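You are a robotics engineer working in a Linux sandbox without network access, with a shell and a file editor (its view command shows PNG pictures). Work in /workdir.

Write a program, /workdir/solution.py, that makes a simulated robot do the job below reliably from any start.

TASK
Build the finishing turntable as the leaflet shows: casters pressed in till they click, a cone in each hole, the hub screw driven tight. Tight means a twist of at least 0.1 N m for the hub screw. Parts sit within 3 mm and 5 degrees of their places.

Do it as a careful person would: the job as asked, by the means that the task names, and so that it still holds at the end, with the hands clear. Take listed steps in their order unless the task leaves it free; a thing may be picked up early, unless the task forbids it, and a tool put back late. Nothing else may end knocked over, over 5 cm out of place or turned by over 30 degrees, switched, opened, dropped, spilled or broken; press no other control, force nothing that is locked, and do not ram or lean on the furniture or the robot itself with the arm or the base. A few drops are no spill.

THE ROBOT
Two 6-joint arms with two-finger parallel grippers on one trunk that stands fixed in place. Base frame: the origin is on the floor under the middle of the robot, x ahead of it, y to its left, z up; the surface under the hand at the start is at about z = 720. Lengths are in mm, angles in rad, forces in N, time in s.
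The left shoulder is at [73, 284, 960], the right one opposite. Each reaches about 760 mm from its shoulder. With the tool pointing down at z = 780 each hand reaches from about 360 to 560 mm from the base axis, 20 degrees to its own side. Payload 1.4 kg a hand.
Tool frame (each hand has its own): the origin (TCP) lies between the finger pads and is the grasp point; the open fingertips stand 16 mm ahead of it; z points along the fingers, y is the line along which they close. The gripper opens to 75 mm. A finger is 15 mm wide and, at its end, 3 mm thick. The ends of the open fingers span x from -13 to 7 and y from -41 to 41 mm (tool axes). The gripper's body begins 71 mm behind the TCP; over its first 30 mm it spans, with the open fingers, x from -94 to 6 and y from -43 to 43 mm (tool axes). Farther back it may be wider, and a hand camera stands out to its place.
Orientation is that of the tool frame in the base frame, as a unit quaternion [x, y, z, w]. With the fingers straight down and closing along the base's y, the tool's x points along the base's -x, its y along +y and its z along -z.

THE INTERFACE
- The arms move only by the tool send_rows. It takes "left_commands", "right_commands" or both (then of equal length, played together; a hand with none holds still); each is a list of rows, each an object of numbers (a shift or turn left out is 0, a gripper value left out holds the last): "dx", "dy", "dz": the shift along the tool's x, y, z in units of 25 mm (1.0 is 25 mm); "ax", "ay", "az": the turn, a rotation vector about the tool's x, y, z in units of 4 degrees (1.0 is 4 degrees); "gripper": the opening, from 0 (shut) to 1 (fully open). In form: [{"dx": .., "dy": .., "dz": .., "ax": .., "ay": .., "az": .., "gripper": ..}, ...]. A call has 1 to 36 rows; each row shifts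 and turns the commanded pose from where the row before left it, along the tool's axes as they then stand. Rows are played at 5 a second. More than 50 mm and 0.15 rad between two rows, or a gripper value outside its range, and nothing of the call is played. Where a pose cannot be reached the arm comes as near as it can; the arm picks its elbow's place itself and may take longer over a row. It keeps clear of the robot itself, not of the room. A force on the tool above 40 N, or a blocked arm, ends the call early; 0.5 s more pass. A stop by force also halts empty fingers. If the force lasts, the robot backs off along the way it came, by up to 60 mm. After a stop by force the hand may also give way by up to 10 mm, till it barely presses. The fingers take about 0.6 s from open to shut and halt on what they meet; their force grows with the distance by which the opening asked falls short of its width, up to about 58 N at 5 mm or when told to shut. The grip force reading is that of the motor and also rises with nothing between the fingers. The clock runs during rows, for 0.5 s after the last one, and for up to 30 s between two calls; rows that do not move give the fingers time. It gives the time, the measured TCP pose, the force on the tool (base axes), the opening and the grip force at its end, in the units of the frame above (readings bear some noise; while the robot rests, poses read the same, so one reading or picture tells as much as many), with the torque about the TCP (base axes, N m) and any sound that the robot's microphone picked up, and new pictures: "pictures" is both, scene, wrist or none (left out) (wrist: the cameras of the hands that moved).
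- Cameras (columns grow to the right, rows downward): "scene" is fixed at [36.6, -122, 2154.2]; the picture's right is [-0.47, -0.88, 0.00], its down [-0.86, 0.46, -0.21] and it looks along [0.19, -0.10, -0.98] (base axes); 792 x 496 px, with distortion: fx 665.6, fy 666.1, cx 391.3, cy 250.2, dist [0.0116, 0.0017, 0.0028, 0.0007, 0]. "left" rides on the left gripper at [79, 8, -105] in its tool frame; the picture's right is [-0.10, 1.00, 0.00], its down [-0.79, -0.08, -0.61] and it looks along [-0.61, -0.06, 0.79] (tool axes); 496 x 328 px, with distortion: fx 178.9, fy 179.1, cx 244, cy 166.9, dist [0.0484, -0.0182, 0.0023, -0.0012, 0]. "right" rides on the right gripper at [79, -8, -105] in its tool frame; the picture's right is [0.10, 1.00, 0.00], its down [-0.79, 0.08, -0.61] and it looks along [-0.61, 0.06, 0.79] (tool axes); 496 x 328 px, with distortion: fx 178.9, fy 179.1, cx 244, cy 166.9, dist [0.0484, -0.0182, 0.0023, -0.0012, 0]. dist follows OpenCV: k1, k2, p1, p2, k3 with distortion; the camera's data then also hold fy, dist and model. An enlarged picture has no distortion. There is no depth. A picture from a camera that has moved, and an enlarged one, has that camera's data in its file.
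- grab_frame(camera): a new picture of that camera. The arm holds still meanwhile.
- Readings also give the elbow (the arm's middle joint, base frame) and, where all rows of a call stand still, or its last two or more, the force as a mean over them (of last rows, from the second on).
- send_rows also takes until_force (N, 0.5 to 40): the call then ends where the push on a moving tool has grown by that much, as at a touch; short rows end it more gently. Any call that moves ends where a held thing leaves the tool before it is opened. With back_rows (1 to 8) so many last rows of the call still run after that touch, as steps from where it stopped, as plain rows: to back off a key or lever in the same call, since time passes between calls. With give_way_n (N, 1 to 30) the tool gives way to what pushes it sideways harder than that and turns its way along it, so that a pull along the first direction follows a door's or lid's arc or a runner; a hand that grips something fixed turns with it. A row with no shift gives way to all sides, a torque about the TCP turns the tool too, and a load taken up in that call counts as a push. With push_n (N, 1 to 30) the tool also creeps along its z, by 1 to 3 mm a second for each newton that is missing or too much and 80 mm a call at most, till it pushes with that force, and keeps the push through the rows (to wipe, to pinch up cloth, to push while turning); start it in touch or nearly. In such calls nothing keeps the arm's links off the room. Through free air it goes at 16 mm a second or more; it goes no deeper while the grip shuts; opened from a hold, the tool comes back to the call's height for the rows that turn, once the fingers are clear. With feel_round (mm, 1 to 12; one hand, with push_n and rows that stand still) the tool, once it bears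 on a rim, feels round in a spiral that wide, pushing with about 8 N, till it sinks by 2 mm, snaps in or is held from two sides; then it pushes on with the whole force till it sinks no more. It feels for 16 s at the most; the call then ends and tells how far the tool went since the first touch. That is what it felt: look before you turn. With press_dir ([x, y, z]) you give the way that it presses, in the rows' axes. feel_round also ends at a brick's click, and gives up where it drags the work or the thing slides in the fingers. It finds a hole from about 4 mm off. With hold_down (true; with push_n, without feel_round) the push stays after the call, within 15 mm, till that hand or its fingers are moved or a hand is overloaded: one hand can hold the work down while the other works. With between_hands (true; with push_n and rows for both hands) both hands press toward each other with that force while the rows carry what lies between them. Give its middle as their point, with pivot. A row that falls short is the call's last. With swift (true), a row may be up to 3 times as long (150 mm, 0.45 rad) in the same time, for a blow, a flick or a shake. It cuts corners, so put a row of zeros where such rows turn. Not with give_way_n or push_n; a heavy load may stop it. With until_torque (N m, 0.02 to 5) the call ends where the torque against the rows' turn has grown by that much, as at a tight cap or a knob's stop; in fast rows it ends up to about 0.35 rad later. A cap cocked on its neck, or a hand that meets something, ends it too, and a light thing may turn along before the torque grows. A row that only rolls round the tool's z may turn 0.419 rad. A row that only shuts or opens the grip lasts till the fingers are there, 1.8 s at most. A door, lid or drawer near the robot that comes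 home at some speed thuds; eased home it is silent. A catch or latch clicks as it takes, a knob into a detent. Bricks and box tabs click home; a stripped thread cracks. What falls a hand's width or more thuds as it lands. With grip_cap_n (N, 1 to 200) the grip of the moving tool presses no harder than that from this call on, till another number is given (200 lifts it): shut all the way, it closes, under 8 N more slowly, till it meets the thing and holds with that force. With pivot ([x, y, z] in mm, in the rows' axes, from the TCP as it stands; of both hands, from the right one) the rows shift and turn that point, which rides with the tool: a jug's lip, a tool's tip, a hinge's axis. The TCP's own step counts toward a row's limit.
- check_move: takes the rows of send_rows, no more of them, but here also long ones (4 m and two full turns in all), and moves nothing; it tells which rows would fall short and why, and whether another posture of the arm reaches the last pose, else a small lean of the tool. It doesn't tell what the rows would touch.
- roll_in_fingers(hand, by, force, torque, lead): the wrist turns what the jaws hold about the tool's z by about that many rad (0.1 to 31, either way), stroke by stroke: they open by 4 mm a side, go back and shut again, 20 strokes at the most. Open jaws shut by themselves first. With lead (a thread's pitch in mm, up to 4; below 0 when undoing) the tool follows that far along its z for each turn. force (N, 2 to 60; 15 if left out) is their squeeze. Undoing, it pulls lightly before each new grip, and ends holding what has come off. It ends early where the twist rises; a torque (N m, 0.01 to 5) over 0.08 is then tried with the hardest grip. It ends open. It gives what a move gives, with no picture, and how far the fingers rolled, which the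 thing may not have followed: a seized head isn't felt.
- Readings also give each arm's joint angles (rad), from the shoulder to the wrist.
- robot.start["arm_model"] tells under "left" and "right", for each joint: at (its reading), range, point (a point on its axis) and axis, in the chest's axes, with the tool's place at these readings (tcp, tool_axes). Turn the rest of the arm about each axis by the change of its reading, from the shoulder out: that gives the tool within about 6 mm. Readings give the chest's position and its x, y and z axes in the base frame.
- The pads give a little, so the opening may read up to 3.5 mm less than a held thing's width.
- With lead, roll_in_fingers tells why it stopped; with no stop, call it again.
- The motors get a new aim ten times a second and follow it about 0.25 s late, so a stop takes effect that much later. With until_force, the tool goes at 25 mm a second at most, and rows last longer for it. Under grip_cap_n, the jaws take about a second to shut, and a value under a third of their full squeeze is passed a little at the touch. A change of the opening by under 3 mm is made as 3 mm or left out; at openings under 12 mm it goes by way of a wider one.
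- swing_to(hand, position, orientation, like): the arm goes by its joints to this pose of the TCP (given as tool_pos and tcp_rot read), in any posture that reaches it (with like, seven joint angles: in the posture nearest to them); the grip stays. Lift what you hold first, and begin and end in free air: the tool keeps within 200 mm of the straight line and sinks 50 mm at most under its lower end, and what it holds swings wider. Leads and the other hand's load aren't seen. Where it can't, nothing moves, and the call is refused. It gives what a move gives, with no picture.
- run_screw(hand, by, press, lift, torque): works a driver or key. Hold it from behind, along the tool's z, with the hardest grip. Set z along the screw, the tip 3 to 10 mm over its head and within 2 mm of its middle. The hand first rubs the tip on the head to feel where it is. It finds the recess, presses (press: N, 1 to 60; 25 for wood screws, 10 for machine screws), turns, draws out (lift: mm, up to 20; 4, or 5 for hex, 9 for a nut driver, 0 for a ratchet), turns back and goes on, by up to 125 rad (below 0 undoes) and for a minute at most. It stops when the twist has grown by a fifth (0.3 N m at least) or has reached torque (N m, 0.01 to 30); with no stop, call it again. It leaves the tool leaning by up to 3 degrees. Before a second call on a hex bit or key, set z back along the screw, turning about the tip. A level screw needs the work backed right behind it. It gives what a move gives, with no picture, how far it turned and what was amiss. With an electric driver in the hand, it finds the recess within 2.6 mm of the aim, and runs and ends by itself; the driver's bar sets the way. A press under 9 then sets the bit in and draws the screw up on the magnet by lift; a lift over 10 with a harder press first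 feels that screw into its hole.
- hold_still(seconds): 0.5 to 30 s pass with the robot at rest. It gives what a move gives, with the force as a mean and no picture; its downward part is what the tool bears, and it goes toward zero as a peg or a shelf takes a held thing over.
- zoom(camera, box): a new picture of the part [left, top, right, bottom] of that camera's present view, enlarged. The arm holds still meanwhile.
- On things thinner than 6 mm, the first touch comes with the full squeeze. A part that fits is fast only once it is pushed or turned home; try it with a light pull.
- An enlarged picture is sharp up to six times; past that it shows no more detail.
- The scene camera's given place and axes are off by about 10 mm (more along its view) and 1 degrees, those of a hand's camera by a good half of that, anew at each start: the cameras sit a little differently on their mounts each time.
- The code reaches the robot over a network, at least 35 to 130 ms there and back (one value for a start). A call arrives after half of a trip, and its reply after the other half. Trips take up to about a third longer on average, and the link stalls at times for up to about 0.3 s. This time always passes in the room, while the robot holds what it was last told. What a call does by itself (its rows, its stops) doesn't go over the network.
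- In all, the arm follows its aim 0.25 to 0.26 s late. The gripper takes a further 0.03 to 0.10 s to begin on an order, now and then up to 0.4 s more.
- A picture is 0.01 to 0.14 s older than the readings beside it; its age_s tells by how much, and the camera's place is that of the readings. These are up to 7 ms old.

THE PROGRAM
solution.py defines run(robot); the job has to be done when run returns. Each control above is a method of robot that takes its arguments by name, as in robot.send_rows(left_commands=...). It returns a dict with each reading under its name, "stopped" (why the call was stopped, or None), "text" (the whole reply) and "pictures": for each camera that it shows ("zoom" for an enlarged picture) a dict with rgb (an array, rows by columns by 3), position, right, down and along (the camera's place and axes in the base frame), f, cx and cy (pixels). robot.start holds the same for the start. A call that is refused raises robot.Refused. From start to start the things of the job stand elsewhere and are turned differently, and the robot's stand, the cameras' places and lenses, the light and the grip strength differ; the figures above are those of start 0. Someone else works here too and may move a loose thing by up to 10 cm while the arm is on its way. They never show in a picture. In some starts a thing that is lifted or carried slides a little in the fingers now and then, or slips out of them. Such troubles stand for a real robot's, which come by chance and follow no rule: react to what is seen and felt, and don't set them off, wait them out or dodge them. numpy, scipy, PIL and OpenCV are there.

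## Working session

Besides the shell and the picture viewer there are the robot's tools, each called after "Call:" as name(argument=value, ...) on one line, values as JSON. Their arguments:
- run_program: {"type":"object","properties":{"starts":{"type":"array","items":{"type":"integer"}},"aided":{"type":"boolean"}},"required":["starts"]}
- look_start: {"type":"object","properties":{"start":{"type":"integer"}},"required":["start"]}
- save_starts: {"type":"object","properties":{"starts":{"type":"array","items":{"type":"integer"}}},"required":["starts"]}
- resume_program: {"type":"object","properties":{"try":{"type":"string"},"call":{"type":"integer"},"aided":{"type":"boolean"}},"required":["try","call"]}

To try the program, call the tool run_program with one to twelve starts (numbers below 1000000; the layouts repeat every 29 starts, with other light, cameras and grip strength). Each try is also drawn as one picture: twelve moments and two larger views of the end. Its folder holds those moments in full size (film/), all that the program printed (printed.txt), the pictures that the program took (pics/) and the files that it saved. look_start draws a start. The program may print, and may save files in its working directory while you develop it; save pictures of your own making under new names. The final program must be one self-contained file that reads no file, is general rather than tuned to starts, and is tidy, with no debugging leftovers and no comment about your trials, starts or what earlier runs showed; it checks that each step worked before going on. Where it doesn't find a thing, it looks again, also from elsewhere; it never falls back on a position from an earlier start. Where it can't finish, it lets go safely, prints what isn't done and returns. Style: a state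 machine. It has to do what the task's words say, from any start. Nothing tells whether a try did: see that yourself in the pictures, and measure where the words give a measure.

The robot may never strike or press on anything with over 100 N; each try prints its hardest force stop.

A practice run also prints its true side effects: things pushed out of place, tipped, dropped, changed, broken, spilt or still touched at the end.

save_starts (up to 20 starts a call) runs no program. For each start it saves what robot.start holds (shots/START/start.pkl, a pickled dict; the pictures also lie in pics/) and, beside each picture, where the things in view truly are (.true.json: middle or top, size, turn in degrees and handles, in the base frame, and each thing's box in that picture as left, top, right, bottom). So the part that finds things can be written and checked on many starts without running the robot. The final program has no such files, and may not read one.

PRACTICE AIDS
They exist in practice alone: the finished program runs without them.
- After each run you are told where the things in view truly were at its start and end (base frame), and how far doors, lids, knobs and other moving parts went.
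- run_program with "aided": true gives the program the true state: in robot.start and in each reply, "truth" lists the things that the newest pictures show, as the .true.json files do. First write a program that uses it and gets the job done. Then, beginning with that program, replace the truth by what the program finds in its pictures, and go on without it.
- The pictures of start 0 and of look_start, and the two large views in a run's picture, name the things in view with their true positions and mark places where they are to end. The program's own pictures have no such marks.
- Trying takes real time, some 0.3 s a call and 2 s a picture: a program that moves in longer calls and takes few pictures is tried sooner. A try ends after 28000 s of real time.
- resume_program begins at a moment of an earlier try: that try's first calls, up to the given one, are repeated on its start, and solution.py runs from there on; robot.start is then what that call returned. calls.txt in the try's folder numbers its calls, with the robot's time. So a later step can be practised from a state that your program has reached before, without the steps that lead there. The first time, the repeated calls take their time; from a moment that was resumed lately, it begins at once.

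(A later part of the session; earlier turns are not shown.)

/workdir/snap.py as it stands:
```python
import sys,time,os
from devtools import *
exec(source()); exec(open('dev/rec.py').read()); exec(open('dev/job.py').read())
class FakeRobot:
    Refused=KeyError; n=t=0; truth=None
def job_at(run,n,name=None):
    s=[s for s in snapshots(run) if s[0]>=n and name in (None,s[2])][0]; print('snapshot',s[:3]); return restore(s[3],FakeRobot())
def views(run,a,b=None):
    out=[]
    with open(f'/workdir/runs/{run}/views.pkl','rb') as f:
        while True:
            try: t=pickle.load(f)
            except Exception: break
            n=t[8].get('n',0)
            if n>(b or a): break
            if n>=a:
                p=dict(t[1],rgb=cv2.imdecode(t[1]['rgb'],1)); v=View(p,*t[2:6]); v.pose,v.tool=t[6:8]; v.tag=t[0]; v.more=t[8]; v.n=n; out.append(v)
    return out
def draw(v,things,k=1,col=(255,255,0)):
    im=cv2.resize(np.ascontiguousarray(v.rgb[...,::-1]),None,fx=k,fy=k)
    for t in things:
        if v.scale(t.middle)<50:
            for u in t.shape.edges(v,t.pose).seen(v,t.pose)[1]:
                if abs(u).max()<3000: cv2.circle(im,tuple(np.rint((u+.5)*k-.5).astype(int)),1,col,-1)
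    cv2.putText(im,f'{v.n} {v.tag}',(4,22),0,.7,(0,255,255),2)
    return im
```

Call:
run_program(starts=[67,65,77,58,69,71,78,79,61,66,70,73], aided=true)

```text
start 67: the program ran to its end; ended at 1817 s after 1119 calls; force stops 0; side effects: none; picture: runs/036_start67/film.png
truly, at the start (base frame, mm): turntable base middle [541.0, -92.0, 753.0], turned -101.0 degrees; bronze sleeve middle [412.0, 231.0, 743.0], turned 57.0 degrees; turntable platter middle [556.0, 165.0, 734.0], turned -86.0 degrees; hub washer middle [373.0, -76.0, 724.0], turned 78.0 degrees; painting cone middle [533.0, -212.0, 730.0], turned 151.0 degrees; painting cone middle [331.0, -332.0, 743.0], turned -64.0 degrees; painting cone middle [333.0, -223.0, 743.0], turned 178.0 degrees; painting cone middle [604.0, -497.0, 730.0], turned -15.0 degrees; painting cone middle [597.0, -250.0, 743.0], turned 121.0 degrees; painting cone middle [399.0, -208.0, 743.0], turned 42.0 degrees; ball caster middle [341.0, -278.0, 731.0], turned 105.0 degrees; ball caster middle [494.0, -331.0, 732.0], turned -40.0 degrees; ball caster middle [437.0, -490.0, 732.0], turned -170.0 degrees; ball caster middle [367.0, -128.0, 732.0], turned -153.0 degrees; ball caster middle [482.0, -261.0, 732.0], turned -141.0 degrees; ball caster middle [482.0, -418.0, 732.0], turned -167.0 degrees
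truly, at the end (base frame, mm): turntable base middle [542.0, -90.0, 753.0], turned -102.0 degrees; bronze sleeve middle [542.0, -90.0, 764.0], turned -58.0 degrees; turntable platter middle [541.0, -90.0, 769.0], turned -96.0 degrees; hub washer middle [373.0, -76.0, 724.0], turned 78.0 degrees; painting cone middle [463.0, 163.0, 740.0], turned 149.0 degrees; painting cone middle [549.0, -21.0, 782.0], turned -15.0 degrees; painting cone middle [597.0, -132.0, 782.0], turned 179.0 degrees; painting cone middle [479.0, 71.0, 740.0], turned -2.0 degrees; painting cone middle [484.0, -49.0, 782.0], turned 101.0 degrees; painting cone middle [606.0, -62.0, 782.0], turned 41.0 degrees; ball caster middle [482.0, -110.0, 743.0], turned -109.0 degrees; ball caster middle [495.0, -48.0, 743.0], turned 3.0 degrees; ball caster middle [555.0, -28.0, 743.0], turned -121.0 degrees; ball caster middle [529.0, -153.0, 743.0], turned -167.0 degrees; ball caster middle [590.0, -133.0, 743.0], turned -128.0 degrees; ball caster middle [603.0, -70.0, 743.0], turned -142.0 degrees

start 65: the program ran to its end; ended at 2209 s after 1454 calls; force stops 0; side effects: none; picture: runs/036_start65/film.png
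truly, at the start (base frame, mm): turntable base middle [489.0, -138.0, 753.0], turned 180.0 degrees; bronze sleeve middle [414.0, 199.0, 743.0], turned -32.0 degrees; turntable platter middle [596.0, 126.0, 734.0], turned 104.0 degrees; hub washer middle [330.0, 12.0, 724.0], turned 180.0 degrees; painting cone middle [341.0, -409.0, 743.0], turned 58.0 degrees; painting cone middle [510.0, -509.0, 743.0], turned -150.0 degrees; painting cone middle [454.0, -505.0, 743.0], turned -163.0 degrees; painting cone middle [689.0, -450.0, 743.0], turned -142.0 degrees; painting cone middle [365.0, -528.0, 743.0], turned 154.0 degrees; painting cone middle [637.0, -77.0, 743.0], turned 31.0 degrees; ball caster middle [455.0, -263.0, 732.0], turned 165.0 degrees; ball caster middle [509.0, -257.0, 732.0], turned 69.0 degrees; ball caster middle [634.0, -202.0, 732.0], turned 128.0 degrees; ball caster middle [448.0, 49.0, 732.0], turned 99.0 degrees; ball caster middle [496.0, -409.0, 732.0], turned 126.0 degrees; ball caster middle [373.0, -138.0, 732.0], turned -84.0 degrees
truly, at the end (base frame, mm): turntable base middle [488.0, -138.0, 753.0], turned 180.0 degrees; bronze sleeve middle [488.0, -138.0, 764.0], turned -58.0 degrees; turntable platter middle [488.0, -138.0, 769.0], turned 68.0 degrees; hub washer middle [488.0, -138.0, 788.0], turned 175.0 degrees; painting cone middle [419.0, -147.0, 782.0], turned 99.0 degrees; painting cone middle [557.0, -129.0, 782.0], turned -104.0 degrees; painting cone middle [461.0, -203.0, 782.0], turned -134.0 degrees; painting cone middle [446.0, -82.0, 782.0], turned -97.0 degrees; painting cone middle [530.0, -193.0, 782.0], turned 174.0 degrees; painting cone middle [515.0, -73.0, 782.0], turned 52.0 degrees; ball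 caster middle [520.0, -83.0, 743.0], turned 145.0 degrees; ball caster middle [456.0, -193.0, 743.0], turned 105.0 degrees; ball caster middle [424.0, -138.0, 743.0], turned 90.0 degrees; ball caster middle [552.0, -138.0, 743.0], turned 143.0 degrees; ball caster middle [520.0, -193.0, 743.0], turned -71.0 degrees; hub screw middle [488.0, -138.0, 793.0], turned -77.0 degrees

start 77: the program ran to its end; ended at 1707 s after 1082 calls; force stops 0; side effects: none; picture: runs/036_start77/film.png
truly, at the start (base frame, mm): turntable base middle [569.0, -163.0, 753.0], turned -90.0 degrees; bronze sleeve middle [359.0, -97.0, 743.0], turned -150.0 degrees; turntable platter middle [521.0, 116.0, 734.0], turned -26.0 degrees; hub washer middle [358.0, 159.0, 724.0], turned -118.0 degrees; painting cone middle [426.0, -567.0, 743.0], turned -142.0 degrees; painting cone middle [335.0, -261.0, 743.0], turned -37.0 degrees; painting cone middle [692.0, -460.0, 743.0], turned 20.0 degrees; painting cone middle [315.0, -546.0, 743.0], turned 59.0 degrees; painting cone middle [425.0, -475.0, 743.0], turned -94.0 degrees; painting cone middle [431.0, -378.0, 730.0], turned 156.0 degrees; ball caster middle [408.0, -299.0, 732.0], turned 55.0 degrees; ball caster middle [441.0, -160.0, 732.0], turned 71.0 degrees; ball caster middle [372.0, -151.0, 732.0], turned -67.0 degrees; ball caster middle [445.0, -246.0, 732.0], turned 85.0 degrees; ball caster middle [626.0, -561.0, 732.0], turned -114.0 degrees; ball caster middle [382.0, -201.0, 732.0], turned -140.0 degrees
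truly, at the end (base frame, mm): turntable base middle [566.0, -163.0, 753.0], turned -91.0 degrees; bronze sleeve middle [565.0, -164.0, 764.0], turned -174.0 degrees; turntable platter middle [566.0, -164.0, 769.0], turned -44.0 degrees; hub washer middle [566.0, -164.0, 788.0], turned -165.0 degrees; painting cone middle [616.0, -212.0, 782.0], turned -101.0 degrees; painting cone middle [633.0, -145.0, 782.0], turned -26.0 degrees; painting cone middle [515.0, -115.0, 782.0], turned 42.0 degrees; painting cone middle [582.0, -96.0, 782.0], turned 125.0 degrees; painting cone middle [549.0, -232.0, 782.0], turned 39.0 degrees; painting cone middle [498.0, -183.0, 782.0], turned -132.0 degrees; ball caster middle [511.0, -130.0, 743.0], turned 71.0 degrees; ball caster middle [622.0, -133.0, 743.0], turned 70.0 degrees; ball caster middle [567.0, -99.0, 743.0], turned -60.0 degrees; ball caster middle [620.0, -197.0, 743.0], turned 87.0 degrees; ball caster middle [510.0, -194.0, 743.0], turned -73.0 degrees; ball caster middle [564.0, -227.0, 743.0], turned -146.0 degrees

start 58: the program ran to its end; ended at 1638 s after 971 calls; force stops 0; side effects: none; picture: runs/036_start58/film.png
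truly, at the start (base frame, mm): turntable base middle [307.0, -278.0, 753.0], turned -97.0 degrees; bronze sleeve middle [296.0, -105.0, 743.0], turned -159.0 degrees; turntable platter middle [468.0, 76.0, 734.0], turned 76.0 degrees; hub washer middle [234.0, -39.0, 724.0], turned 177.0 degrees; painting cone middle [497.0, -128.0, 743.0], turned -64.0 degrees; painting cone middle [590.0, -493.0, 730.0], turned 121.0 degrees; painting cone middle [595.0, -528.0, 743.0], turned 140.0 degrees; painting cone middle [568.0, -197.0, 743.0], turned 105.0 degrees; painting cone middle [507.0, -596.0, 743.0], turned 40.0 degrees; painting cone middle [340.0, -625.0, 743.0], turned 41.0 degrees; ball caster middle [307.0, -571.0, 732.0], turned -16.0 degrees; ball caster middle [412.0, -153.0, 732.0], turned 96.0 degrees; ball caster middle [458.0, -255.0, 732.0], turned 107.0 degrees; ball caster middle [445.0, -327.0, 732.0], turned 103.0 degrees; ball caster middle [499.0, -281.0, 732.0], turned 5.0 degrees; ball caster middle [227.0, -523.0, 732.0], turned -143.0 degrees
truly, at the end (base frame, mm): turntable base middle [308.0, -278.0, 753.0], turned -96.0 degrees; bronze sleeve middle [308.0, -279.0, 764.0], turned 173.0 degrees; turntable platter middle [307.0, -279.0, 769.0], turned 75.0 degrees; hub washer middle [308.0, -279.0, 788.0], turned -109.0 degrees; painting cone middle [325.0, -211.0, 782.0], turned -70.0 degrees; painting cone middle [239.0, -297.0, 782.0], turned -153.0 degrees; painting cone middle [258.0, -229.0, 782.0], turned -97.0 degrees; painting cone middle [289.0, -346.0, 782.0], turned -23.0 degrees; painting cone middle [375.0, -261.0, 782.0], turned 78.0 degrees; painting cone middle [356.0, -328.0, 782.0], turned 34.0 degrees; ball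 caster middle [366.0, -253.0, 743.0], turned 43.0 degrees; ball caster middle [249.0, -304.0, 743.0], turned 168.0 degrees; ball caster middle [300.0, -342.0, 743.0], turned 88.0 degrees; ball caster middle [256.0, -240.0, 743.0], turned 62.0 degrees; hub screw middle [308.0, -278.0, 786.0], turned -36.0 degrees; teal chest drawer middle [310.0, 406.0, 739.0], turned -92.0 degrees

start 69: the program ran to its end; ended at 1918 s after 1139 calls; force stops 0; side effects: none; picture: runs/036_start69/film.png
truly, at the start (base frame, mm): turntable base middle [518.0, 102.0, 753.0], turned -179.0 degrees; bronze sleeve middle [250.0, 181.0, 743.0], turned -91.0 degrees; turntable platter middle [438.0, 353.0, 734.0], turned -50.0 degrees; hub washer middle [254.0, 380.0, 735.0], turned -127.0 degrees; painting cone middle [307.0, 84.0, 743.0], turned -165.0 degrees; painting cone middle [390.0, 113.0, 743.0], turned 27.0 degrees; painting cone middle [381.0, -5.0, 743.0], turned -177.0 degrees; painting cone middle [406.0, -326.0, 743.0], turned 118.0 degrees; painting cone middle [492.0, -261.0, 743.0], turned -24.0 degrees; painting cone middle [396.0, -144.0, 743.0], turned -22.0 degrees; ball caster middle [438.0, -33.0, 732.0], turned -40.0 degrees; ball caster middle [343.0, -289.0, 732.0], turned -66.0 degrees; ball caster middle [363.0, 181.0, 732.0], turned -22.0 degrees; ball caster middle [241.0, 37.0, 732.0], turned -123.0 degrees; ball caster middle [571.0, -247.0, 732.0], turned -123.0 degrees; ball caster middle [247.0, -297.0, 732.0], turned 132.0 degrees
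truly, at the end (base frame, mm): turntable base middle [513.0, 98.0, 753.0], turned -179.0 degrees; turntable platter middle [513.0, 98.0, 769.0], turned -80.0 degrees; hub washer middle [513.0, 98.0, 788.0], turned 117.0 degrees; painting cone middle [460.0, 52.0, 782.0], turned 145.0 degrees; painting cone middle [579.0, 74.0, 782.0], turned 33.0 degrees; painting cone middle [501.0, 167.0, 782.0], turned -180.0 degrees; painting cone middle [448.0, 122.0, 782.0], turned 172.0 degrees; painting cone middle [526.0, 29.0, 782.0], turned -58.0 degrees; painting cone middle [567.0, 143.0, 782.0], turned 6.0 degrees; ball caster middle [544.0, 154.0, 743.0], turned -13.0 degrees; ball caster middle [577.0, 99.0, 743.0], turned 13.0 degrees; ball caster middle [546.0, 43.0, 743.0], turned 144.0 degrees; ball caster middle [482.0, 42.0, 743.0], turned -85.0 degrees; hub screw middle [513.0, 98.0, 786.0], turned 40.0 degrees; tusk wedge middle [354.0, 550.0, 728.0], turned -86.0 degrees; tusk wedge middle [416.0, 550.0, 728.0], turned 88.0 degrees

start 71: the program ran to its end; ended at 2016 s after 1198 calls; force stops 2, the hardest at 40 N; side effects: none; picture: runs/036_start71/film.png
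truly, at the start (base frame, mm): turntable base middle [461.0, 88.0, 753.0], turned -97.0 degrees; bronze sleeve middle [430.0, 239.0, 743.0], turned 73.0 degrees; turntable platter middle [478.0, 383.0, 734.0], turned 99.0 degrees; hub washer middle [328.0, 138.0, 724.0], turned -77.0 degrees; painting cone middle [243.0, -191.0, 743.0], turned -33.0 degrees; painting cone middle [319.0, 41.0, 743.0], turned -171.0 degrees; painting cone middle [283.0, -279.0, 743.0], turned -130.0 degrees; painting cone middle [490.0, -24.0, 730.0], turned 177.0 degrees; painting cone middle [441.0, -292.0, 743.0], turned 22.0 degrees; painting cone middle [354.0, -37.0, 743.0], turned 93.0 degrees; ball caster middle [515.0, -313.0, 732.0], turned 101.0 degrees; ball caster middle [291.0, -35.0, 732.0], turned -116.0 degrees; ball caster middle [250.0, -91.0, 732.0], turned 62.0 degrees; ball caster middle [588.0, 47.0, 732.0], turned 16.0 degrees; ball caster middle [373.0, -269.0, 732.0], turned 48.0 degrees; ball caster middle [248.0, 79.0, 732.0], turned -54.0 degrees
truly, at the end (base frame, mm): turntable base middle [456.0, 86.0, 753.0], turned -97.0 degrees; bronze sleeve middle [455.0, 87.0, 764.0], turned 64.0 degrees; turntable platter middle [455.0, 87.0, 769.0], turned 63.0 degrees; hub washer middle [455.0, 87.0, 788.0], turned -46.0 degrees; painting cone middle [493.0, 28.0, 782.0], turned 111.0 degrees; painting cone middle [487.0, 149.0, 782.0], turned 142.0 degrees; painting cone middle [417.0, 146.0, 782.0], turned -138.0 degrees; painting cone middle [423.0, 24.0, 782.0], turned 93.0 degrees; painting cone middle [386.0, 83.0, 782.0], turned 176.0 degrees; painting cone middle [525.0, 90.0, 782.0], turned 112.0 degrees; ball caster middle [463.0, 150.0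, 743.0], turned 151.0 degrees; ball caster middle [448.0, 23.0, 743.0], turned -4.0 degrees; ball caster middle [514.0, 112.0, 743.0], turned 142.0 degrees; ball caster middle [404.0, 125.0, 743.0], turned 22.0 degrees; ball caster middle [507.0, 48.0, 743.0], turned 82.0 degrees; ball caster middle [397.0, 61.0, 743.0], turned -21.0 degrees

start 78: the program ran to its end; ended at 2137 s after 1242 calls; force stops 0; side effects: tt tool power is still touched; picture: runs/036_start78/film.png
truly, at the start (base frame, mm): turntable base middle [532.0, 23.0, 753.0], turned 95.0 degrees; bronze sleeve middle [284.0, 195.0, 761.0], turned 126.0 degrees; turntable platter middle [501.0, 267.0, 734.0], turned -53.0 degrees; hub washer middle [333.0, 86.0, 724.0], turned 128.0 degrees; painting cone middle [343.0, -329.0, 743.0], turned 92.0 degrees; painting cone middle [238.0, -188.0, 743.0], turned 77.0 degrees; painting cone middle [334.0, -48.0, 743.0], turned 157.0 degrees; painting cone middle [564.0, -340.0, 743.0], turned -130.0 degrees; painting cone middle [243.0, -99.0, 743.0], turned 112.0 degrees; painting cone middle [385.0, -277.0, 743.0], turned -163.0 degrees; ball caster middle [274.0, 35.0, 732.0], turned -84.0 degrees; ball caster middle [264.0, -28.0, 732.0], turned 36.0 degrees; ball caster middle [450.0, -418.0, 732.0], turned 12.0 degrees; ball caster middle [408.0, -127.0, 732.0], turned 115.0 degrees; ball caster middle [384.0, 8.0, 732.0], turned -38.0 degrees; ball caster middle [611.0, -268.0, 732.0], turned 22.0 degrees
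truly, at the end (base frame, mm): turntable base middle [528.0, 25.0, 753.0], turned 95.0 degrees; bronze sleeve middle [529.0, 25.0, 764.0], turned 152.0 degrees; turntable platter middle [529.0, 25.0, 769.0], turned -82.0 degrees; hub washer middle [528.0, 25.0, 788.0], turned 169.0 degrees; painting cone middle [464.0, 50.0, 782.0], turned 145.0 degrees; painting cone middle [474.0, -19.0, 782.0], turned -139.0 degrees; painting cone middle [584.0, 68.0, 782.0], turned -176.0 degrees; painting cone middle [539.0, -45.0, 782.0], turned -94.0 degrees; painting cone middle [594.0, -1.0, 782.0], turned -136.0 degrees; painting cone middle [519.0, 94.0, 782.0], turned -130.0 degrees; ball caster middle [470.0, 52.0, 743.0], turned -69.0 degrees; hub screw middle [528.0, 25.0, 793.0], turned 96.0 degrees; green electric screwdriver middle [529.0, 24.0, 954.0], turned -59.0 degrees; green electric screwdriver direction bar middle [524.0, 22.0, 903.0], slid to 5.0 (shut -5.0, open 5.0); green electric screwdriver shaft middle [528.0, 25.0, 850.0], turned to -0.1 degrees (shut 0.0, open 360.0); turntable leaflet middle [774.0, 104.0, 853.0], turned -90.0 degrees
truly, parts that move: green electric screwdriver direction bar slides from -5 (shut) to 5 (open) mm: 5 at the start, 5 to 5 on the way, 5 at the end; green electric screwdriver shaft turns from 0 (shut) to 360 (open) degrees: -0.1 at the start, -0.1 to -0.1 on the way, -0.1 at the end

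start 79: the program ran to its end; ended at 1978 s after 1230 calls; force stops 1, the hardest at 40 N; side effects: none; picture: runs/036_start79/film.png
truly, at the start (base frame, mm): turntable base middle [485.0, -77.0, 753.0], turned -87.0 degrees; bronze sleeve middle [390.0, 234.0, 729.0], turned 98.0 degrees; turntable platter middle [535.0, 165.0, 734.0], turned -43.0 degrees; hub washer middle [327.0, 276.0, 724.0], turned 168.0 degrees; painting cone middle [657.0, -346.0, 743.0], turned -129.0 degrees; painting cone middle [351.0, -71.0, 743.0], turned 163.0 degrees; painting cone middle [644.0, -79.0, 743.0], turned 50.0 degrees; painting cone middle [513.0, -467.0, 743.0], turned -72.0 degrees; painting cone middle [391.0, -436.0, 730.0], turned 114.0 degrees; painting cone middle [584.0, -409.0, 743.0], turned -22.0 degrees; ball caster middle [337.0, 23.0, 732.0], turned 146.0 degrees; ball caster middle [426.0, -459.0, 732.0], turned 46.0 degrees; ball caster middle [490.0, -197.0, 732.0], turned 54.0 degrees; ball caster middle [611.0, -28.0, 732.0], turned 97.0 degrees; ball caster middle [282.0, -326.0, 732.0], turned 167.0 degrees; ball caster middle [299.0, -147.0, 732.0], turned -127.0 degrees
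truly, at the end (base frame, mm): turntable base middle [481.0, -78.0, 753.0], turned -88.0 degrees; bronze sleeve middle [481.0, -78.0, 764.0], turned 1.0 degrees; turntable platter middle [481.0, -78.0, 769.0], turned -71.0 degrees; hub washer middle [481.0, -78.0, 788.0], turned 140.0 degrees; painting cone middle [412.0, -64.0, 782.0], turned -118.0 degrees; painting cone middle [459.0, -12.0, 782.0], turned -170.0 degrees; painting cone middle [550.0, -92.0, 782.0], turned 27.0 degrees; painting cone middle [527.0, -26.0, 782.0], turned -29.0 degrees; painting cone middle [435.0, -131.0, 782.0], turned -161.0 degrees; painting cone middle [503.0, -144.0, 782.0], turned 30.0 degrees; ball caster middle [479.0, -14.0, 743.0], turned 128.0 degrees; ball caster middle [427.0, -112.0, 743.0], turned 84.0 degrees; ball caster middle [484.0, -142.0, 743.0], turned 69.0 degrees; ball caster middle [535.0, -44.0, 743.0], turned -80.0 degrees; ball caster middle [425.0, -48.0, 743.0], turned -124.0 degrees; hub screw middle [481.0, -78.0, 786.0], turned 125.0 degrees

start 61: the program ran to its end; ended at 1803 s after 1105 calls; force stops 0; side effects: none; picture: runs/036_start61/film.png
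truly, at the start (base frame, mm): turntable base middle [539.0, 42.0, 753.0], turned 88.0 degrees; bronze sleeve middle [284.0, 411.0, 743.0], turned 45.0 degrees; turntable platter middle [482.0, 333.0, 734.0], turned 110.0 degrees; hub washer middle [251.0, 101.0, 724.0], turned -128.0 degrees; painting cone middle [526.0, -343.0, 743.0], turned -128.0 degrees; painting cone middle [335.0, -54.0, 743.0], turned 55.0 degrees; painting cone middle [394.0, -111.0, 743.0], turned -82.0 degrees; painting cone middle [248.0, 12.0, 743.0], turned 102.0 degrees; painting cone middle [317.0, -305.0, 743.0], turned -171.0 degrees; painting cone middle [376.0, 23.0, 743.0], turned 95.0 degrees; ball caster middle [418.0, 142.0, 732.0], turned -74.0 degrees; ball caster middle [608.0, -209.0, 732.0], turned 117.0 degrees; ball caster middle [389.0, -183.0, 732.0], turned -23.0 degrees; ball caster middle [232.0, -179.0, 732.0], turned -164.0 degrees; ball caster middle [495.0, -283.0, 732.0], turned -60.0 degrees; ball caster middle [248.0, -81.0, 732.0], turned -91.0 degrees
truly, at the end (base frame, mm): turntable base middle [535.0, 42.0, 753.0], turned 87.0 degrees; bronze sleeve middle [535.0, 42.0, 764.0], turned -53.0 degrees; turntable platter middle [535.0, 42.0, 769.0], turned 77.0 degrees; hub washer middle [535.0, 42.0, 788.0], turned 160.0 degrees; painting cone middle [484.0, 89.0, 782.0], turned -80.0 degrees; painting cone middle [551.0, 110.0, 782.0], turned 101.0 degrees; painting cone middle [601.0, 62.0, 782.0], turned -51.0 degrees; painting cone middle [586.0, -6.0, 782.0], turned -143.0 degrees; painting cone middle [518.0, -27.0, 782.0], turned -33.0 degrees; painting cone middle [467.0, 22.0, 782.0], turned 90.0 degrees; ball caster middle [592.0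, 71.0, 743.0], turned -85.0 degrees; ball caster middle [482.0, 77.0, 743.0], turned 9.0 degrees; ball caster middle [532.0, -22.0, 743.0], turned 9.0 degrees; ball caster middle [589.0, 7.0, 743.0], turned -54.0 degrees; ball caster middle [478.0, 13.0, 743.0], turned -155.0 degrees; hub screw middle [535.0, 42.0, 786.0], turned 92.0 degrees

start 66: the program ran to its end; ended at 2007 s after 1192 calls; force stops 0; side effects: none; picture: runs/036_start66/film.png
truly, at the start (base frame, mm): turntable base middle [496.0, 137.0, 753.0], turned -1.0 degrees; bronze sleeve middle [324.0, 415.0, 743.0], turned 32.0 degrees; turntable platter middle [485.0, 367.0, 734.0], turned -4.0 degrees; hub washer middle [348.0, 325.0, 724.0], turned -4.0 degrees; painting cone middle [441.0, -301.0, 743.0], turned -121.0 degrees; painting cone middle [663.0, -256.0, 743.0], turned 113.0 degrees; painting cone middle [355.0, -24.0, 743.0], turned -162.0 degrees; painting cone middle [317.0, 168.0, 743.0], turned 2.0 degrees; painting cone middle [390.0, -227.0, 743.0], turned -93.0 degrees; painting cone middle [399.0, -151.0, 743.0], turned -135.0 degrees; ball caster middle [337.0, 32.0, 732.0], turned 178.0 degrees; ball caster middle [253.0, -278.0, 732.0], turned -125.0 degrees; ball caster middle [330.0, -281.0, 732.0], turned 98.0 degrees; ball caster middle [496.0, 1.0, 732.0], turned -53.0 degrees; ball caster middle [526.0, -336.0, 732.0], turned 83.0 degrees; ball caster middle [299.0, -44.0, 732.0], turned -158.0 degrees
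truly, at the end (base frame, mm): turntable base middle [494.0, 136.0, 753.0], turned -14.0 degrees; bronze sleeve middle [494.0, 136.0, 764.0], turned -47.0 degrees; turntable platter middle [494.0, 136.0, 769.0], turned -34.0 degrees; hub washer middle [494.0, 136.0, 788.0], turned -41.0 degrees; painting cone middle [436.0, 175.0, 782.0], turned -70.0 degrees; painting cone middle [431.0, 105.0, 782.0], turned 156.0 degrees; painting cone middle [499.0, 206.0, 782.0], turned -130.0 degrees; painting cone middle [488.0, 67.0, 782.0], turned -9.0 degrees; painting cone middle [552.0, 97.0, 782.0], turned -60.0 degrees; painting cone middle [556.0, 167.0, 782.0], turned -120.0 degrees; ball caster middle [512.0, 74.0, 743.0], turned -179.0 degrees; ball caster middle [476.0, 197.0, 743.0], turned -56.0 degrees; ball caster middle [449.0, 90.0, 743.0], turned 102.0 degrees; ball caster middle [556.0, 121.0, 743.0], turned -51.0 degrees; ball caster middle [432.0, 151.0, 743.0], turned 146.0 degrees; ball caster middle [538.0, 182.0, 743.0], turned -138.0 degrees

start 70: the program ran to its end; ended at 1687 s after 974 calls; force stops 0; side effects: none; picture: runs/036_start70/film.png
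truly, at the start (base frame, mm): turntable base middle [444.0, -122.0, 753.0], turned -84.0 degrees; bronze sleeve middle [253.0, -100.0, 743.0], turned 24.0 degrees; turntable platter middle [508.0, 124.0, 734.0], turned -93.0 degrees; hub washer middle [306.0, 200.0, 724.0], turned 21.0 degrees; painting cone middle [381.0, -386.0, 730.0], turned -125.0 degrees; painting cone middle [604.0, -192.0, 743.0], turned 99.0 degrees; painting cone middle [300.0, -63.0, 743.0], turned -87.0 degrees; painting cone middle [281.0, -304.0, 753.0], turned -151.0 degrees; painting cone middle [508.0, -529.0, 743.0], turned -173.0 degrees; painting cone middle [381.0, -328.0, 743.0], turned -68.0 degrees; ball caster middle [359.0, 36.0, 732.0], turned 174.0 degrees; ball caster middle [266.0, -222.0, 732.0], turned -169.0 degrees; ball caster middle [681.0, -378.0, 732.0], turned -17.0 degrees; ball caster middle [223.0, -280.0, 732.0], turned 22.0 degrees; ball caster middle [446.0, -485.0, 732.0], turned 133.0 degrees; ball caster middle [578.0, -390.0, 732.0], turned 6.0 degrees
truly, at the end (base frame, mm): turntable base middle [443.0, -123.0, 753.0], turned -84.0 degrees; bronze sleeve middle [443.0, -122.0, 764.0], turned -49.0 degrees; turntable platter middle [443.0, -122.0, 769.0], turned -72.0 degrees; hub washer middle [443.0, -122.0, 788.0], turned -11.0 degrees; painting cone middle [395.0, -173.0, 782.0], turned -118.0 degrees; painting cone middle [511.0, -137.0, 782.0], turned 98.0 degrees; painting cone middle [374.0, -107.0, 782.0], turned -98.0 degrees; painting cone middle [422.0, -55.0, 782.0], turned -157.0 degrees; painting cone middle [490.0, -71.0, 782.0], turned -148.0 degrees; painting cone middle [464.0, -188.0, 782.0], turned -53.0 degrees; ball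 caster middle [449.0, -186.0, 743.0], turned 135.0 degrees; ball caster middle [501.0, -149.0, 743.0], turned 177.0 degrees; ball caster middle [436.0, -59.0, 743.0], turned 99.0 degrees; ball caster middle [384.0, -96.0, 743.0], turned -168.0 degrees; ball caster middle [495.0, -85.0, 743.0], turned 62.0 degrees; hub screw middle [443.0, -123.0, 786.0], turned 110.0 degrees

start 73: the program ran to its end; ended at 1788 s after 1060 calls; force stops 0; side effects: none; picture: runs/036_start73/film.png
truly, at the start (base frame, mm): turntable base middle [447.0, 80.0, 753.0], turned -90.0 degrees; bronze sleeve middle [455.0, 200.0, 743.0], turned 89.0 degrees; turntable platter middle [463.0, 396.0, 734.0], turned -98.0 degrees; hub washer middle [297.0, 100.0, 724.0], turned -153.0 degrees; painting cone middle [254.0, 12.0, 743.0], turned -96.0 degrees; painting cone middle [319.0, -252.0, 743.0], turned 56.0 degrees; painting cone middle [370.0, -241.0, 730.0], turned -62.0 degrees; painting cone middle [590.0, 99.0, 743.0], turned 0.0 degrees; painting cone middle [404.0, -140.0, 743.0], turned 16.0 degrees; painting cone middle [314.0, -31.0, 743.0], turned -137.0 degrees; ball caster middle [317.0, 36.0, 732.0], turned 80.0 degrees; ball caster middle [218.0, -155.0, 732.0], turned -56.0 degrees; ball caster middle [551.0, -227.0, 732.0], turned 163.0 degrees; ball caster middle [596.0, 46.0, 732.0], turned 77.0 degrees; ball caster middle [409.0, -51.0, 732.0], turned 47.0 degrees; ball caster middle [240.0, -34.0, 732.0], turned -112.0 degrees
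truly, at the end (base frame, mm): turntable base middle [445.0, 79.0, 753.0], turned -90.0 degrees; bronze sleeve middle [445.0, 79.0, 764.0], turned 88.0 degrees; turntable platter middle [445.0, 79.0, 769.0], turned -145.0 degrees; hub washer middle [445.0, 79.0, 788.0], turned -117.0 degrees; painting cone middle [508.0, 50.0, 782.0], turned -148.0 degrees; painting cone middle [503.0, 119.0, 782.0], turned 105.0 degrees; painting cone middle [382.0, 109.0, 782.0], turned -147.0 degrees; painting cone middle [439.0, 149.0, 782.0], turned 1.0 degrees; painting cone middle [388.0, 39.0, 782.0], turned 8.0 degrees; painting cone middle [451.0, 10.0, 782.0], turned -136.0 degrees; ball caster middle [500.0, 47.0, 743.0], turned -178.0 degrees; ball caster middle [445.0, 143.0, 743.0], turned -161.0 degrees; ball caster middle [500.0, 111.0, 743.0], turned 103.0 degrees; ball caster middle [389.0, 47.0, 743.0], turned -31.0 degrees; hub screw middle [445.0, 79.0, 786.0], turned 54.0 degrees; tusk wedge middle [292.0, 550.0, 728.0], turned -90.0 degrees
```

```bash
cd /workdir; for d in runs/036_start*; do echo "$d $(grep -h 'END wall' $d/out.txt)"; awk '/^#/{n=$1} /^[A-Z_]+: |^the |^no hand|^STOPPED|^The|^Not|Error/{print n,$0}' $d/out.txt | cut -c1-120 | uniq -f1 -c; done
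```

```text
runs/036_start58 END wall 49 min
      1 #866 the screw doesn't sit in its place
      1 #969 The turntable is built.
runs/036_start61 END wall 52 min
      2 #126 INSERT: the caster didn't go into its seat
      1 #318 TAKE: the caster isn't under the hand
      1 #1103 The turntable is built.
runs/036_start65 END wall 70 min
      1 #911 INSERT: the screw didn't go into its seat
      1 #1453 STOPPED age 70
runs/036_start66 END wall 56 min
      1 #167 INSERT: the caster didn't go into its seat
      1 #574 TAKE: the fingers don't get round the cone
      1 #859 TAKE: the fingers shut to 0.0 mm on the screw
      1 #1006 DRIVE: the right arm was stopped: stopped in row 4 (right hand): the arm was blocked; the commanded pose is now th
      1 #1190 The turntable is built.
runs/036_start67 END wall 49 min
      1 #429 INSERT: the left arm was stopped: stopped in row 7 (left hand): the held thing left the tool; the commanded pose is
      1 #430 the sleeve has slipped out of the left hand
      1 #768 TAKE: the fingers don't get round the cone
      1 #1117 Not done: 2 cone(s) not fitted; 1 washer(s) not fitted; 1 screw(s) not fitted; the hub screw isn't tight
runs/036_start69 END wall 54 min
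      1 #169 INSERT: the caster didn't go into its seat
      1 #867 TAKE: the left arm was stopped: row 3 (row 3: the arm would meet the robot's body; short by 6.0 mm and 0.0 rad)
      1 #884 TAKE: the right arm was stopped: row 1 (row 1: the arm would meet the robot's body; short by 3.0 mm and 0.017 rad)
      1 #900 TAKE: the right arm was stopped: row 1 (row 1: the arm would meet the robot's body; short by 5.0 mm and 0.017 rad)
      1 #916 TAKE: the left arm was stopped: row 2 (row 2: the arm would meet the robot's body; short by 3.0 mm and 0.0 rad)
      1 #930 TAKE: the left arm was stopped: row 2 (row 2: the arm would meet the robot's body; short by 4.0 mm and 0.0 rad)
      1 #1137 The turntable is built.
runs/036_start70 END wall 47 min
      1 #408 TAKE: the fingers don't get round the platter
      3 #654 TAKE: the cone isn't under the hand
      1 #972 The turntable is built.
runs/036_start71 END wall 54 min
      1 #95 CLICK: the left arm was stopped: stopped in row 4 (left hand): the force on the tool passed its limit at 40 N (the r
      1 #143 CLICK: the left arm was stopped: stopped in row 4 (left hand): the force on the tool passed its limit at 40 N (the 
      1 #424 TAKE: the fingers don't get round the cone
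      1 #792 TAKE: the cone isn't under the hand
      5 #877 TAKE: the fingers don't get round the screw
      1 #1196 The turntable is built.
runs/036_start73 END wall 50 min
      1 #64 TAKE: the fingers don't get round the caster
      1 #342 INSERT: the left arm was stopped: stopped in row 9 (left hand): the held thing left the tool; the commanded pose is
      1 #343 the caster has slipped out of the left hand
      1 #1058 The turntable is built.
runs/036_start77 END wall 50 min
      1 #1080 The turntable is built.
runs/036_start78 END wall 62 min
      1 #688 INSERT: the washer didn't go into its seat
      1 #850 TAKE: the fingers don't get round the screw
      1 #925 the screw doesn't sit in its place
      1 #1241 STOPPED age 62
runs/036_start79 END wall 55 min
      1 #503 TAKE: the right arm was stopped: stopped in row 3 (right hand): the force on the tool passed its limit at 40 N (the
      1 #1227 The turntable is built.
```

```bash
cd /workdir && cat > sl.sh <<'EOF'
#!/bin/bash
echo "== $1"; awk -v a=$2 -v b=$3 '/^#/{n=substr($1,2)+0} n>=a && n<=b' runs/$1/out.txt | cut -c1-${4:-150}
EOF
chmod +x sl.sh; ./sl.sh 036_start65 990 1453 | grep -v "pin \|steer" | head -70; ./sl.sh 036_start78 1010 1241 | grep -v "pin " | head -60
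```

```text
== 036_start65
#1198 1860s cpu182 RECOVER screw 1
#1203 1866s cpu182 CARRY screw 1
    held 0.64 (2.0 0.0 12.5) lean 38.3 -0.0 h 14.3 w 9.3
    plan 1s right cost 37.1 seat(471 -137 783) t0 slant 39/39 open 9.3
    plate platter 0.81 sight 0.73 (0.0 0.5 -1.0 -1.4) #1207
#1207 1880s cpu183 INSERT screw 1
    held 0.60 (2.0 0.2 12.6) lean 38.4 0.1 h 14.1 w 9.3
    plate platter 0.75 sight 0.79 (0.1 0.2 -0.2 0.5) #1210
    screw foot (478.4 -137.0 791.1) #1218
    peck depth 0.3 #1218
    held 0.71 (2.0 -0.1 12.5) lean 38.2 -0.1 h 13.9 w 9.3
    plate platter 0.71 sight 0.74 (-0.2 0.7 -0.3 -0.8) #1220
    touch corr (0.0 0.0 -0.7) miss (5.7 1.0)
    plate platter 0.74 sight 0.75 (0.2 -1.0 1.1 1.1) #1222
    screw foot (469.9 -138.2 786.9) #1231
    peck depth 6.0 #1233
    screw foot (471.3 -136.3 785.7) #1238
    screw foot (470.1 -138.2 785.2) #1243
    screw foot (471.7 -137.2 785.4) #1248
    screw foot (472.3 -136.8 785.8) #1253
    screw foot (470.1 -138.4 785.7) #1258
    screw foot (470.2 -136.4 785.3) #1263
    screw foot (470.2 -136.6 785.8) #1268
    started False 3.2 #1269
    plate platter 0.74 sight 0.68 (0.0 0.6 0.1 0.2) #1271
    screw foot (469.6 -136.7 785.7) #1274
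    peck depth 5.7 #1276
    screw foot (472.5 -136.5 785.6) #1281
    screw foot (472.5 -136.0 785.9) #1286
    screw foot (472.7 -136.9 785.7) #1291
    screw foot (472.3 -136.3 785.7) #1296
    screw foot (469.8 -136.3 786.0) #1301
    screw foot (470.5 -135.1 785.1) #1306
    screw foot (471.1 -135.4 785.6) #1311
    started False 3.9 #1312
    plate platter 0.76 sight 0.68 (-0.0 0.5 -0.2 -0.1) #1314
    screw foot (470.1 -138.7 785.6) #1322
    peck depth 5.0 #1322
    screw foot (471.7 -137.6 785.8) #1327
    screw foot (470.8 -138.1 785.1) #1332
    screw foot (471.7 -136.6 785.8) #1337
    screw foot (471.6 -137.6 785.4) #1342
    screw foot (470.9 -138.5 785.1) #1347
    screw foot (471.6 -136.6 785.3) #1352
    screw foot (471.5 -138.2 785.5) #1357
    started False 3.6 #1358
    plate platter 0.74 sight 0.68 (-0.1 -0.9 -1.1 -0.4) #1360
    screw foot (470.2 -137.0 786.2) #1368
    peck depth 5.7 #1370
    screw foot (470.3 -135.4 785.6) #1375
    screw foot (470.7 -136.4 785.9) #1380
    screw foot (471.7 -135.8 785.0) #1385
    screw foot (472.7 -137.1 785.6) #1390
    screw foot (470.2 -136.3 785.7) #1395
    screw foot (472.0 -136.0 785.7) #1400
    screw foot (472.6 -137.1 786.2) #1405
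    started False 3.6 #1406
    plate platter 0.75 sight 0.68 (0.1 0.1 0.7 0.2) #1408
    screw foot (471.4 -137.9 786.3) #1412
    peck depth 6.0 #1414
    screw foot (472.5 -136.4 785.7) #1419
    screw foot (471.3 -137.4 785.6) #1424
    screw foot (472.4 -135.7 785.7) #1429
    screw foot (472.8 -137.0 785.7) #1434
    screw foot (471.5 -138.6 785.8) #1439
    screw foot (471.5 -136.6 785.4) #1444
    screw foot (472.1 -137.7 785.3) #1449
    started True 4.2 #1450
#1453 2209s cpu188 CHECK screw 1
== 036_start78
#1241 2137s cpu187 DRIVE  0
STOPPED age 62
END t 2137 calls 1241 cpu 187 mem 280
END wall 62 min
END painting cone (464 50 782)t0 (474 -19 782)t0 (584 68 782)t0 (539 -45 782)t0 (594 -1 782)t0 (519 94 782)t0
END ball caster (476 -12 743)t0 (581 62 743)t0 (586 -2 743)t0 (534 -39 743)t0 (470 52 743)t0 (523 89 743)t0
END bronze sleeve (529 25 764)t0
END hub washer (528 25 788)t0
END hub screw 
END turntable platter (529 25 769)t0
END turntable base (528 25 753)t0
END []
```

```bash
cd /workdir && ./sl.sh 036_start67 690 960 170 | grep -v "steer\|plate \|reloc\|peck" | head -110
```

```text
== 036_start67
#692 1122s cpu163 PLAN cone 6
    plan 1s left cost 31.9 TABLE(480 149 723) t41 slant 35/39 open 42.0
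#692 1122s cpu164 TAKE cone 6
    grip 26.4
#706 1148s cpu165 CARRY cone 6
    held 0.65 (-0.2 -0.3 10.2) lean 79.2 -0.4 h 18.0 w 26.4
    plan 1s left cost 32.1 TABLE(480 149 723) t41 slant 35/38 open 26.4
#709 1156s cpu165 SET_DOWN cone 6
#714 1164s cpu165 CHOOSE cone 6
#714 1164s cpu165 EXAMINE cone 6
    found 1s 
#720 1177s cpu167 SEARCH cone 6
    found 3s cone(480 61 733)t115 a1.15 T(480 61 730)t115
#727 1182s cpu170 CHOOSE cone 6
#727 1182s cpu170 EXAMINE cone 6
    found 2s cone(330 -223 744)t0 a0.89 T(333 -223 743)t0
#732 1200s cpu173 PLAN cone 6
    plan 0s right cost 3.4 seat(598 -134 759) t0 slant 25/25 open 42.0
#732 1200s cpu174 TAKE cone 6
    grip 26.5
#744 1222s cpu174 CARRY cone 6
    held 0.75 (-1.4 0.2 11.7) lean -24.8 0.0 h 13.7 w 26.5
    plan 0s right cost 2.2 seat(598 -134 759) t0 slant 24/25 open 26.5
#748 1229s cpu175 INSERT cone 6
    held 0.79 (-1.4 0.2 11.7) lean -24.8 0.0 h 13.7 w 26.5
    lowered 1.8 #758
#761 1245s cpu175 CHECK cone 6
#762 1245s cpu175 CHOOSE cone 5
#762 1245s cpu175 EXAMINE cone 5
    found 0s cone(597 -252 743)t0 a0.87 T(597 -250 743)t0
#768 1258s cpu176 PLAN cone 5
    plan 0s right cost 10.6 seat(487 -47 759) t0 slant 30/30 open 35.0
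#768 1258s cpu176 TAKE cone 5
TAKE: the fingers don't get round the cone
#779 1278s cpu177 RECOVER cone 5
#785 1286s cpu177 CHOOSE cone 5
#785 1286s cpu177 EXAMINE cone 5
    found 1s cone(595 -251 745)t0 a1.00 T(597 -250 743)t0
#791 1295s cpu178 PLAN cone 5
    plan 0s right cost 8.6 seat(487 -47 759) t0 slant 30/30 open 35.0
#791 1295s cpu178 TAKE cone 5
    grip 26.4
#804 1314s cpu179 CARRY cone 5
    held 0.78 (1.5 0.3 10.2) lean -29.3 0.6 h 16.9 w 26.4
    plan 0s right cost 1.8 seat(487 -47 759) t0 slant 29/29 open 26.4
#808 1319s cpu179 INSERT cone 5
    held 0.80 (1.2 0.3 10.3) lean -29.1 0.8 h 17.0 w 26.4
    lowered 1.2 #813
#816 1329s cpu179 CHECK cone 5
#817 1329s cpu180 CHOOSE cone 4
#817 1329s cpu180 EXAMINE cone 4
    found 0s cone(481 59 731)t115 a1.13 T(480 61 730)t115
#822 1345s cpu180 PLAN cone 4
    plan 1s left cost 18.2 TABLE(488 81 723) t41 slant 40/34 open 42.0
#822 1345s cpu181 TAKE cone 4
    grip 26.4
#836 1371s cpu182 CARRY cone 4
    held 0.71 (-0.0 -0.3 10.9) lean 75.6 0.0 h 17.5 w 26.4
    plan 1s left cost 16.4 TABLE(488 81 723) t41 slant 40/35 open 26.4
#839 1378s cpu183 SET_DOWN cone 4
#844 1387s cpu183 CHOOSE cone 4
#844 1387s cpu183 EXAMINE cone 4
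    found 1s 
#849 1398s cpu184 SEARCH cone 4
    found 3s cone(462 167 731)t115 a0.46 T(463 163 740)t36; screw(385 38 748)t180 a0.87 
#855 1402s cpu188 CHOOSE cone 4
#855 1402s cpu188 EXAMINE cone 4
    found 2s washer(466 162 736)t90 a0.41 T(373 -76 724)t0
#859 1413s cpu190 CHOOSE cone 4
#859 1413s cpu190 REVIEW cone 4
    seat True 1.5 mm 1.7 deg 0.57 (1.0 1.0) (485 -49 782) T(484 -49 782)t0
    seat False 3.0 mm 0.5 deg 0.06 (-1.0 -1.0) (476 -119 782) T(484 -49 782)t0
    seat False 2.1 mm 0.5 deg 0.06 (-1.0 -1.0) (532 -161 783) T(597 -132 782)t0
    seat True 0.2 mm 0.7 deg 0.68 (1.0 1.0) (597 -133 783) T(597 -132 782)t0
    seat True 0.2 mm 0.3 deg 0.58 (1.0 1.0) (605 -64 783) T(606 -62 782)t0
    seat True 2.0 mm 1.8 deg 0.64 (1.0 0.8) (549 -22 783) T(549 -21 782)t0
#864 1430s cpu191 CHOOSE cone 4
#864 1430s cpu191 SEARCH cone 4
    found 2s washer(372 -78 724)t0 a1.10 T(373 -76 724)t0; screw(386 35 740)t8 a1.55 
#871 1444s cpu194 CHOOSE cone 4
#871 1444s cpu194 SEARCH cone 4
    found 1s 
#878 1453s cpu196 CHOOSE cone 4
#878 1453s cpu196 SEARCH cone 4
    found 3s screw(489 83 730)t3 a1.13 
#885 1459s cpu199 CHOOSE cone 4
#885 1459s cpu199 SEARCH cone 4
    found 1s 
#891 1465s cpu200 CHOOSE cone 4
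#891 1465s cpu200 SEARCH cone 4
    found 1s washer(371 -76 724)t0 a1.22 T(373 -76 724)t0
#899 1476s cpu202 CHOOSE cone 4
#899 1476s cpu202 SEARCH cone 4
    found 3s washer(373 -76 725)t0 a1.12 T(373 -76 724)t0; screw(388 36 740)t5 a1.07 
#907 1489s cpu206 CHOOSE cone 4
#907 1489s cpu206 SEARCH cone 4
#908 1497s cpu207 SEARCH cone 4
    found 2s 
#914 1501s cpu210 CHOOSE cone 4
#914 1501s cpu210 SEARCH cone 4
    found 4s washer(374 -75 725)t0 a1.13 T(373 -76 724)t0
#921 1511s cpu215 CHOOSE cone 4
#921 1511s cpu215 SEARCH cone 4
    found 6s screw(474 406 724)t81 a0.73 ; washer(522 431 737)t90 a0.46 T(373 -76 724)t0
#928 1524s cpu223 CHOOSE cone 4
#928 1524s cpu223 SEARCH cone 4
    found 6s screw(645 495 724)t81 a0.58 
#934 1535s cpu230 CHOOSE cone 4
#934 1535s cpu230 SEARCH cone 4
```

```bash
cd /workdir && python t42.py 036_start67:714 036_start67:844 036_start67:855 2>&1 | cut -c1-170
```

```text
036_start67:714 cone (471 136 740) t41 [([471.0, 139.0, 740.0], 36)] crowded False
  seed (473 143 732) False -> (476 144 743) t0 h97 gain 76 edge 1 a0.11 ['(-112 644)', '(255 694)']
  seed (469 144 732) False -> (472 138 742) t38 h-120 gain 35 edge 185 a0.05 ['(-202 745)', '(231 697)']
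036_start67:844 cone (479 68 739) t41 [([479.0, 71.0, 740.0], 36)] crowded False
  seed (481 77 732) False -> (483 76 743) t0 h121 gain 237 edge 17 a0.33 ['(122 645)', '(314 695)']
  seed (478 73 732) False -> (483 76 743) t0 h115 gain 239 edge 22 a0.33 ['(123 645)', '(309 695)']
036_start67:855 cone (462 167 731) t115 [([463.0, 163.0, 740.0], 36)] crowded False
  seed (463 159 732) none
  seed (461 153 732) none
```

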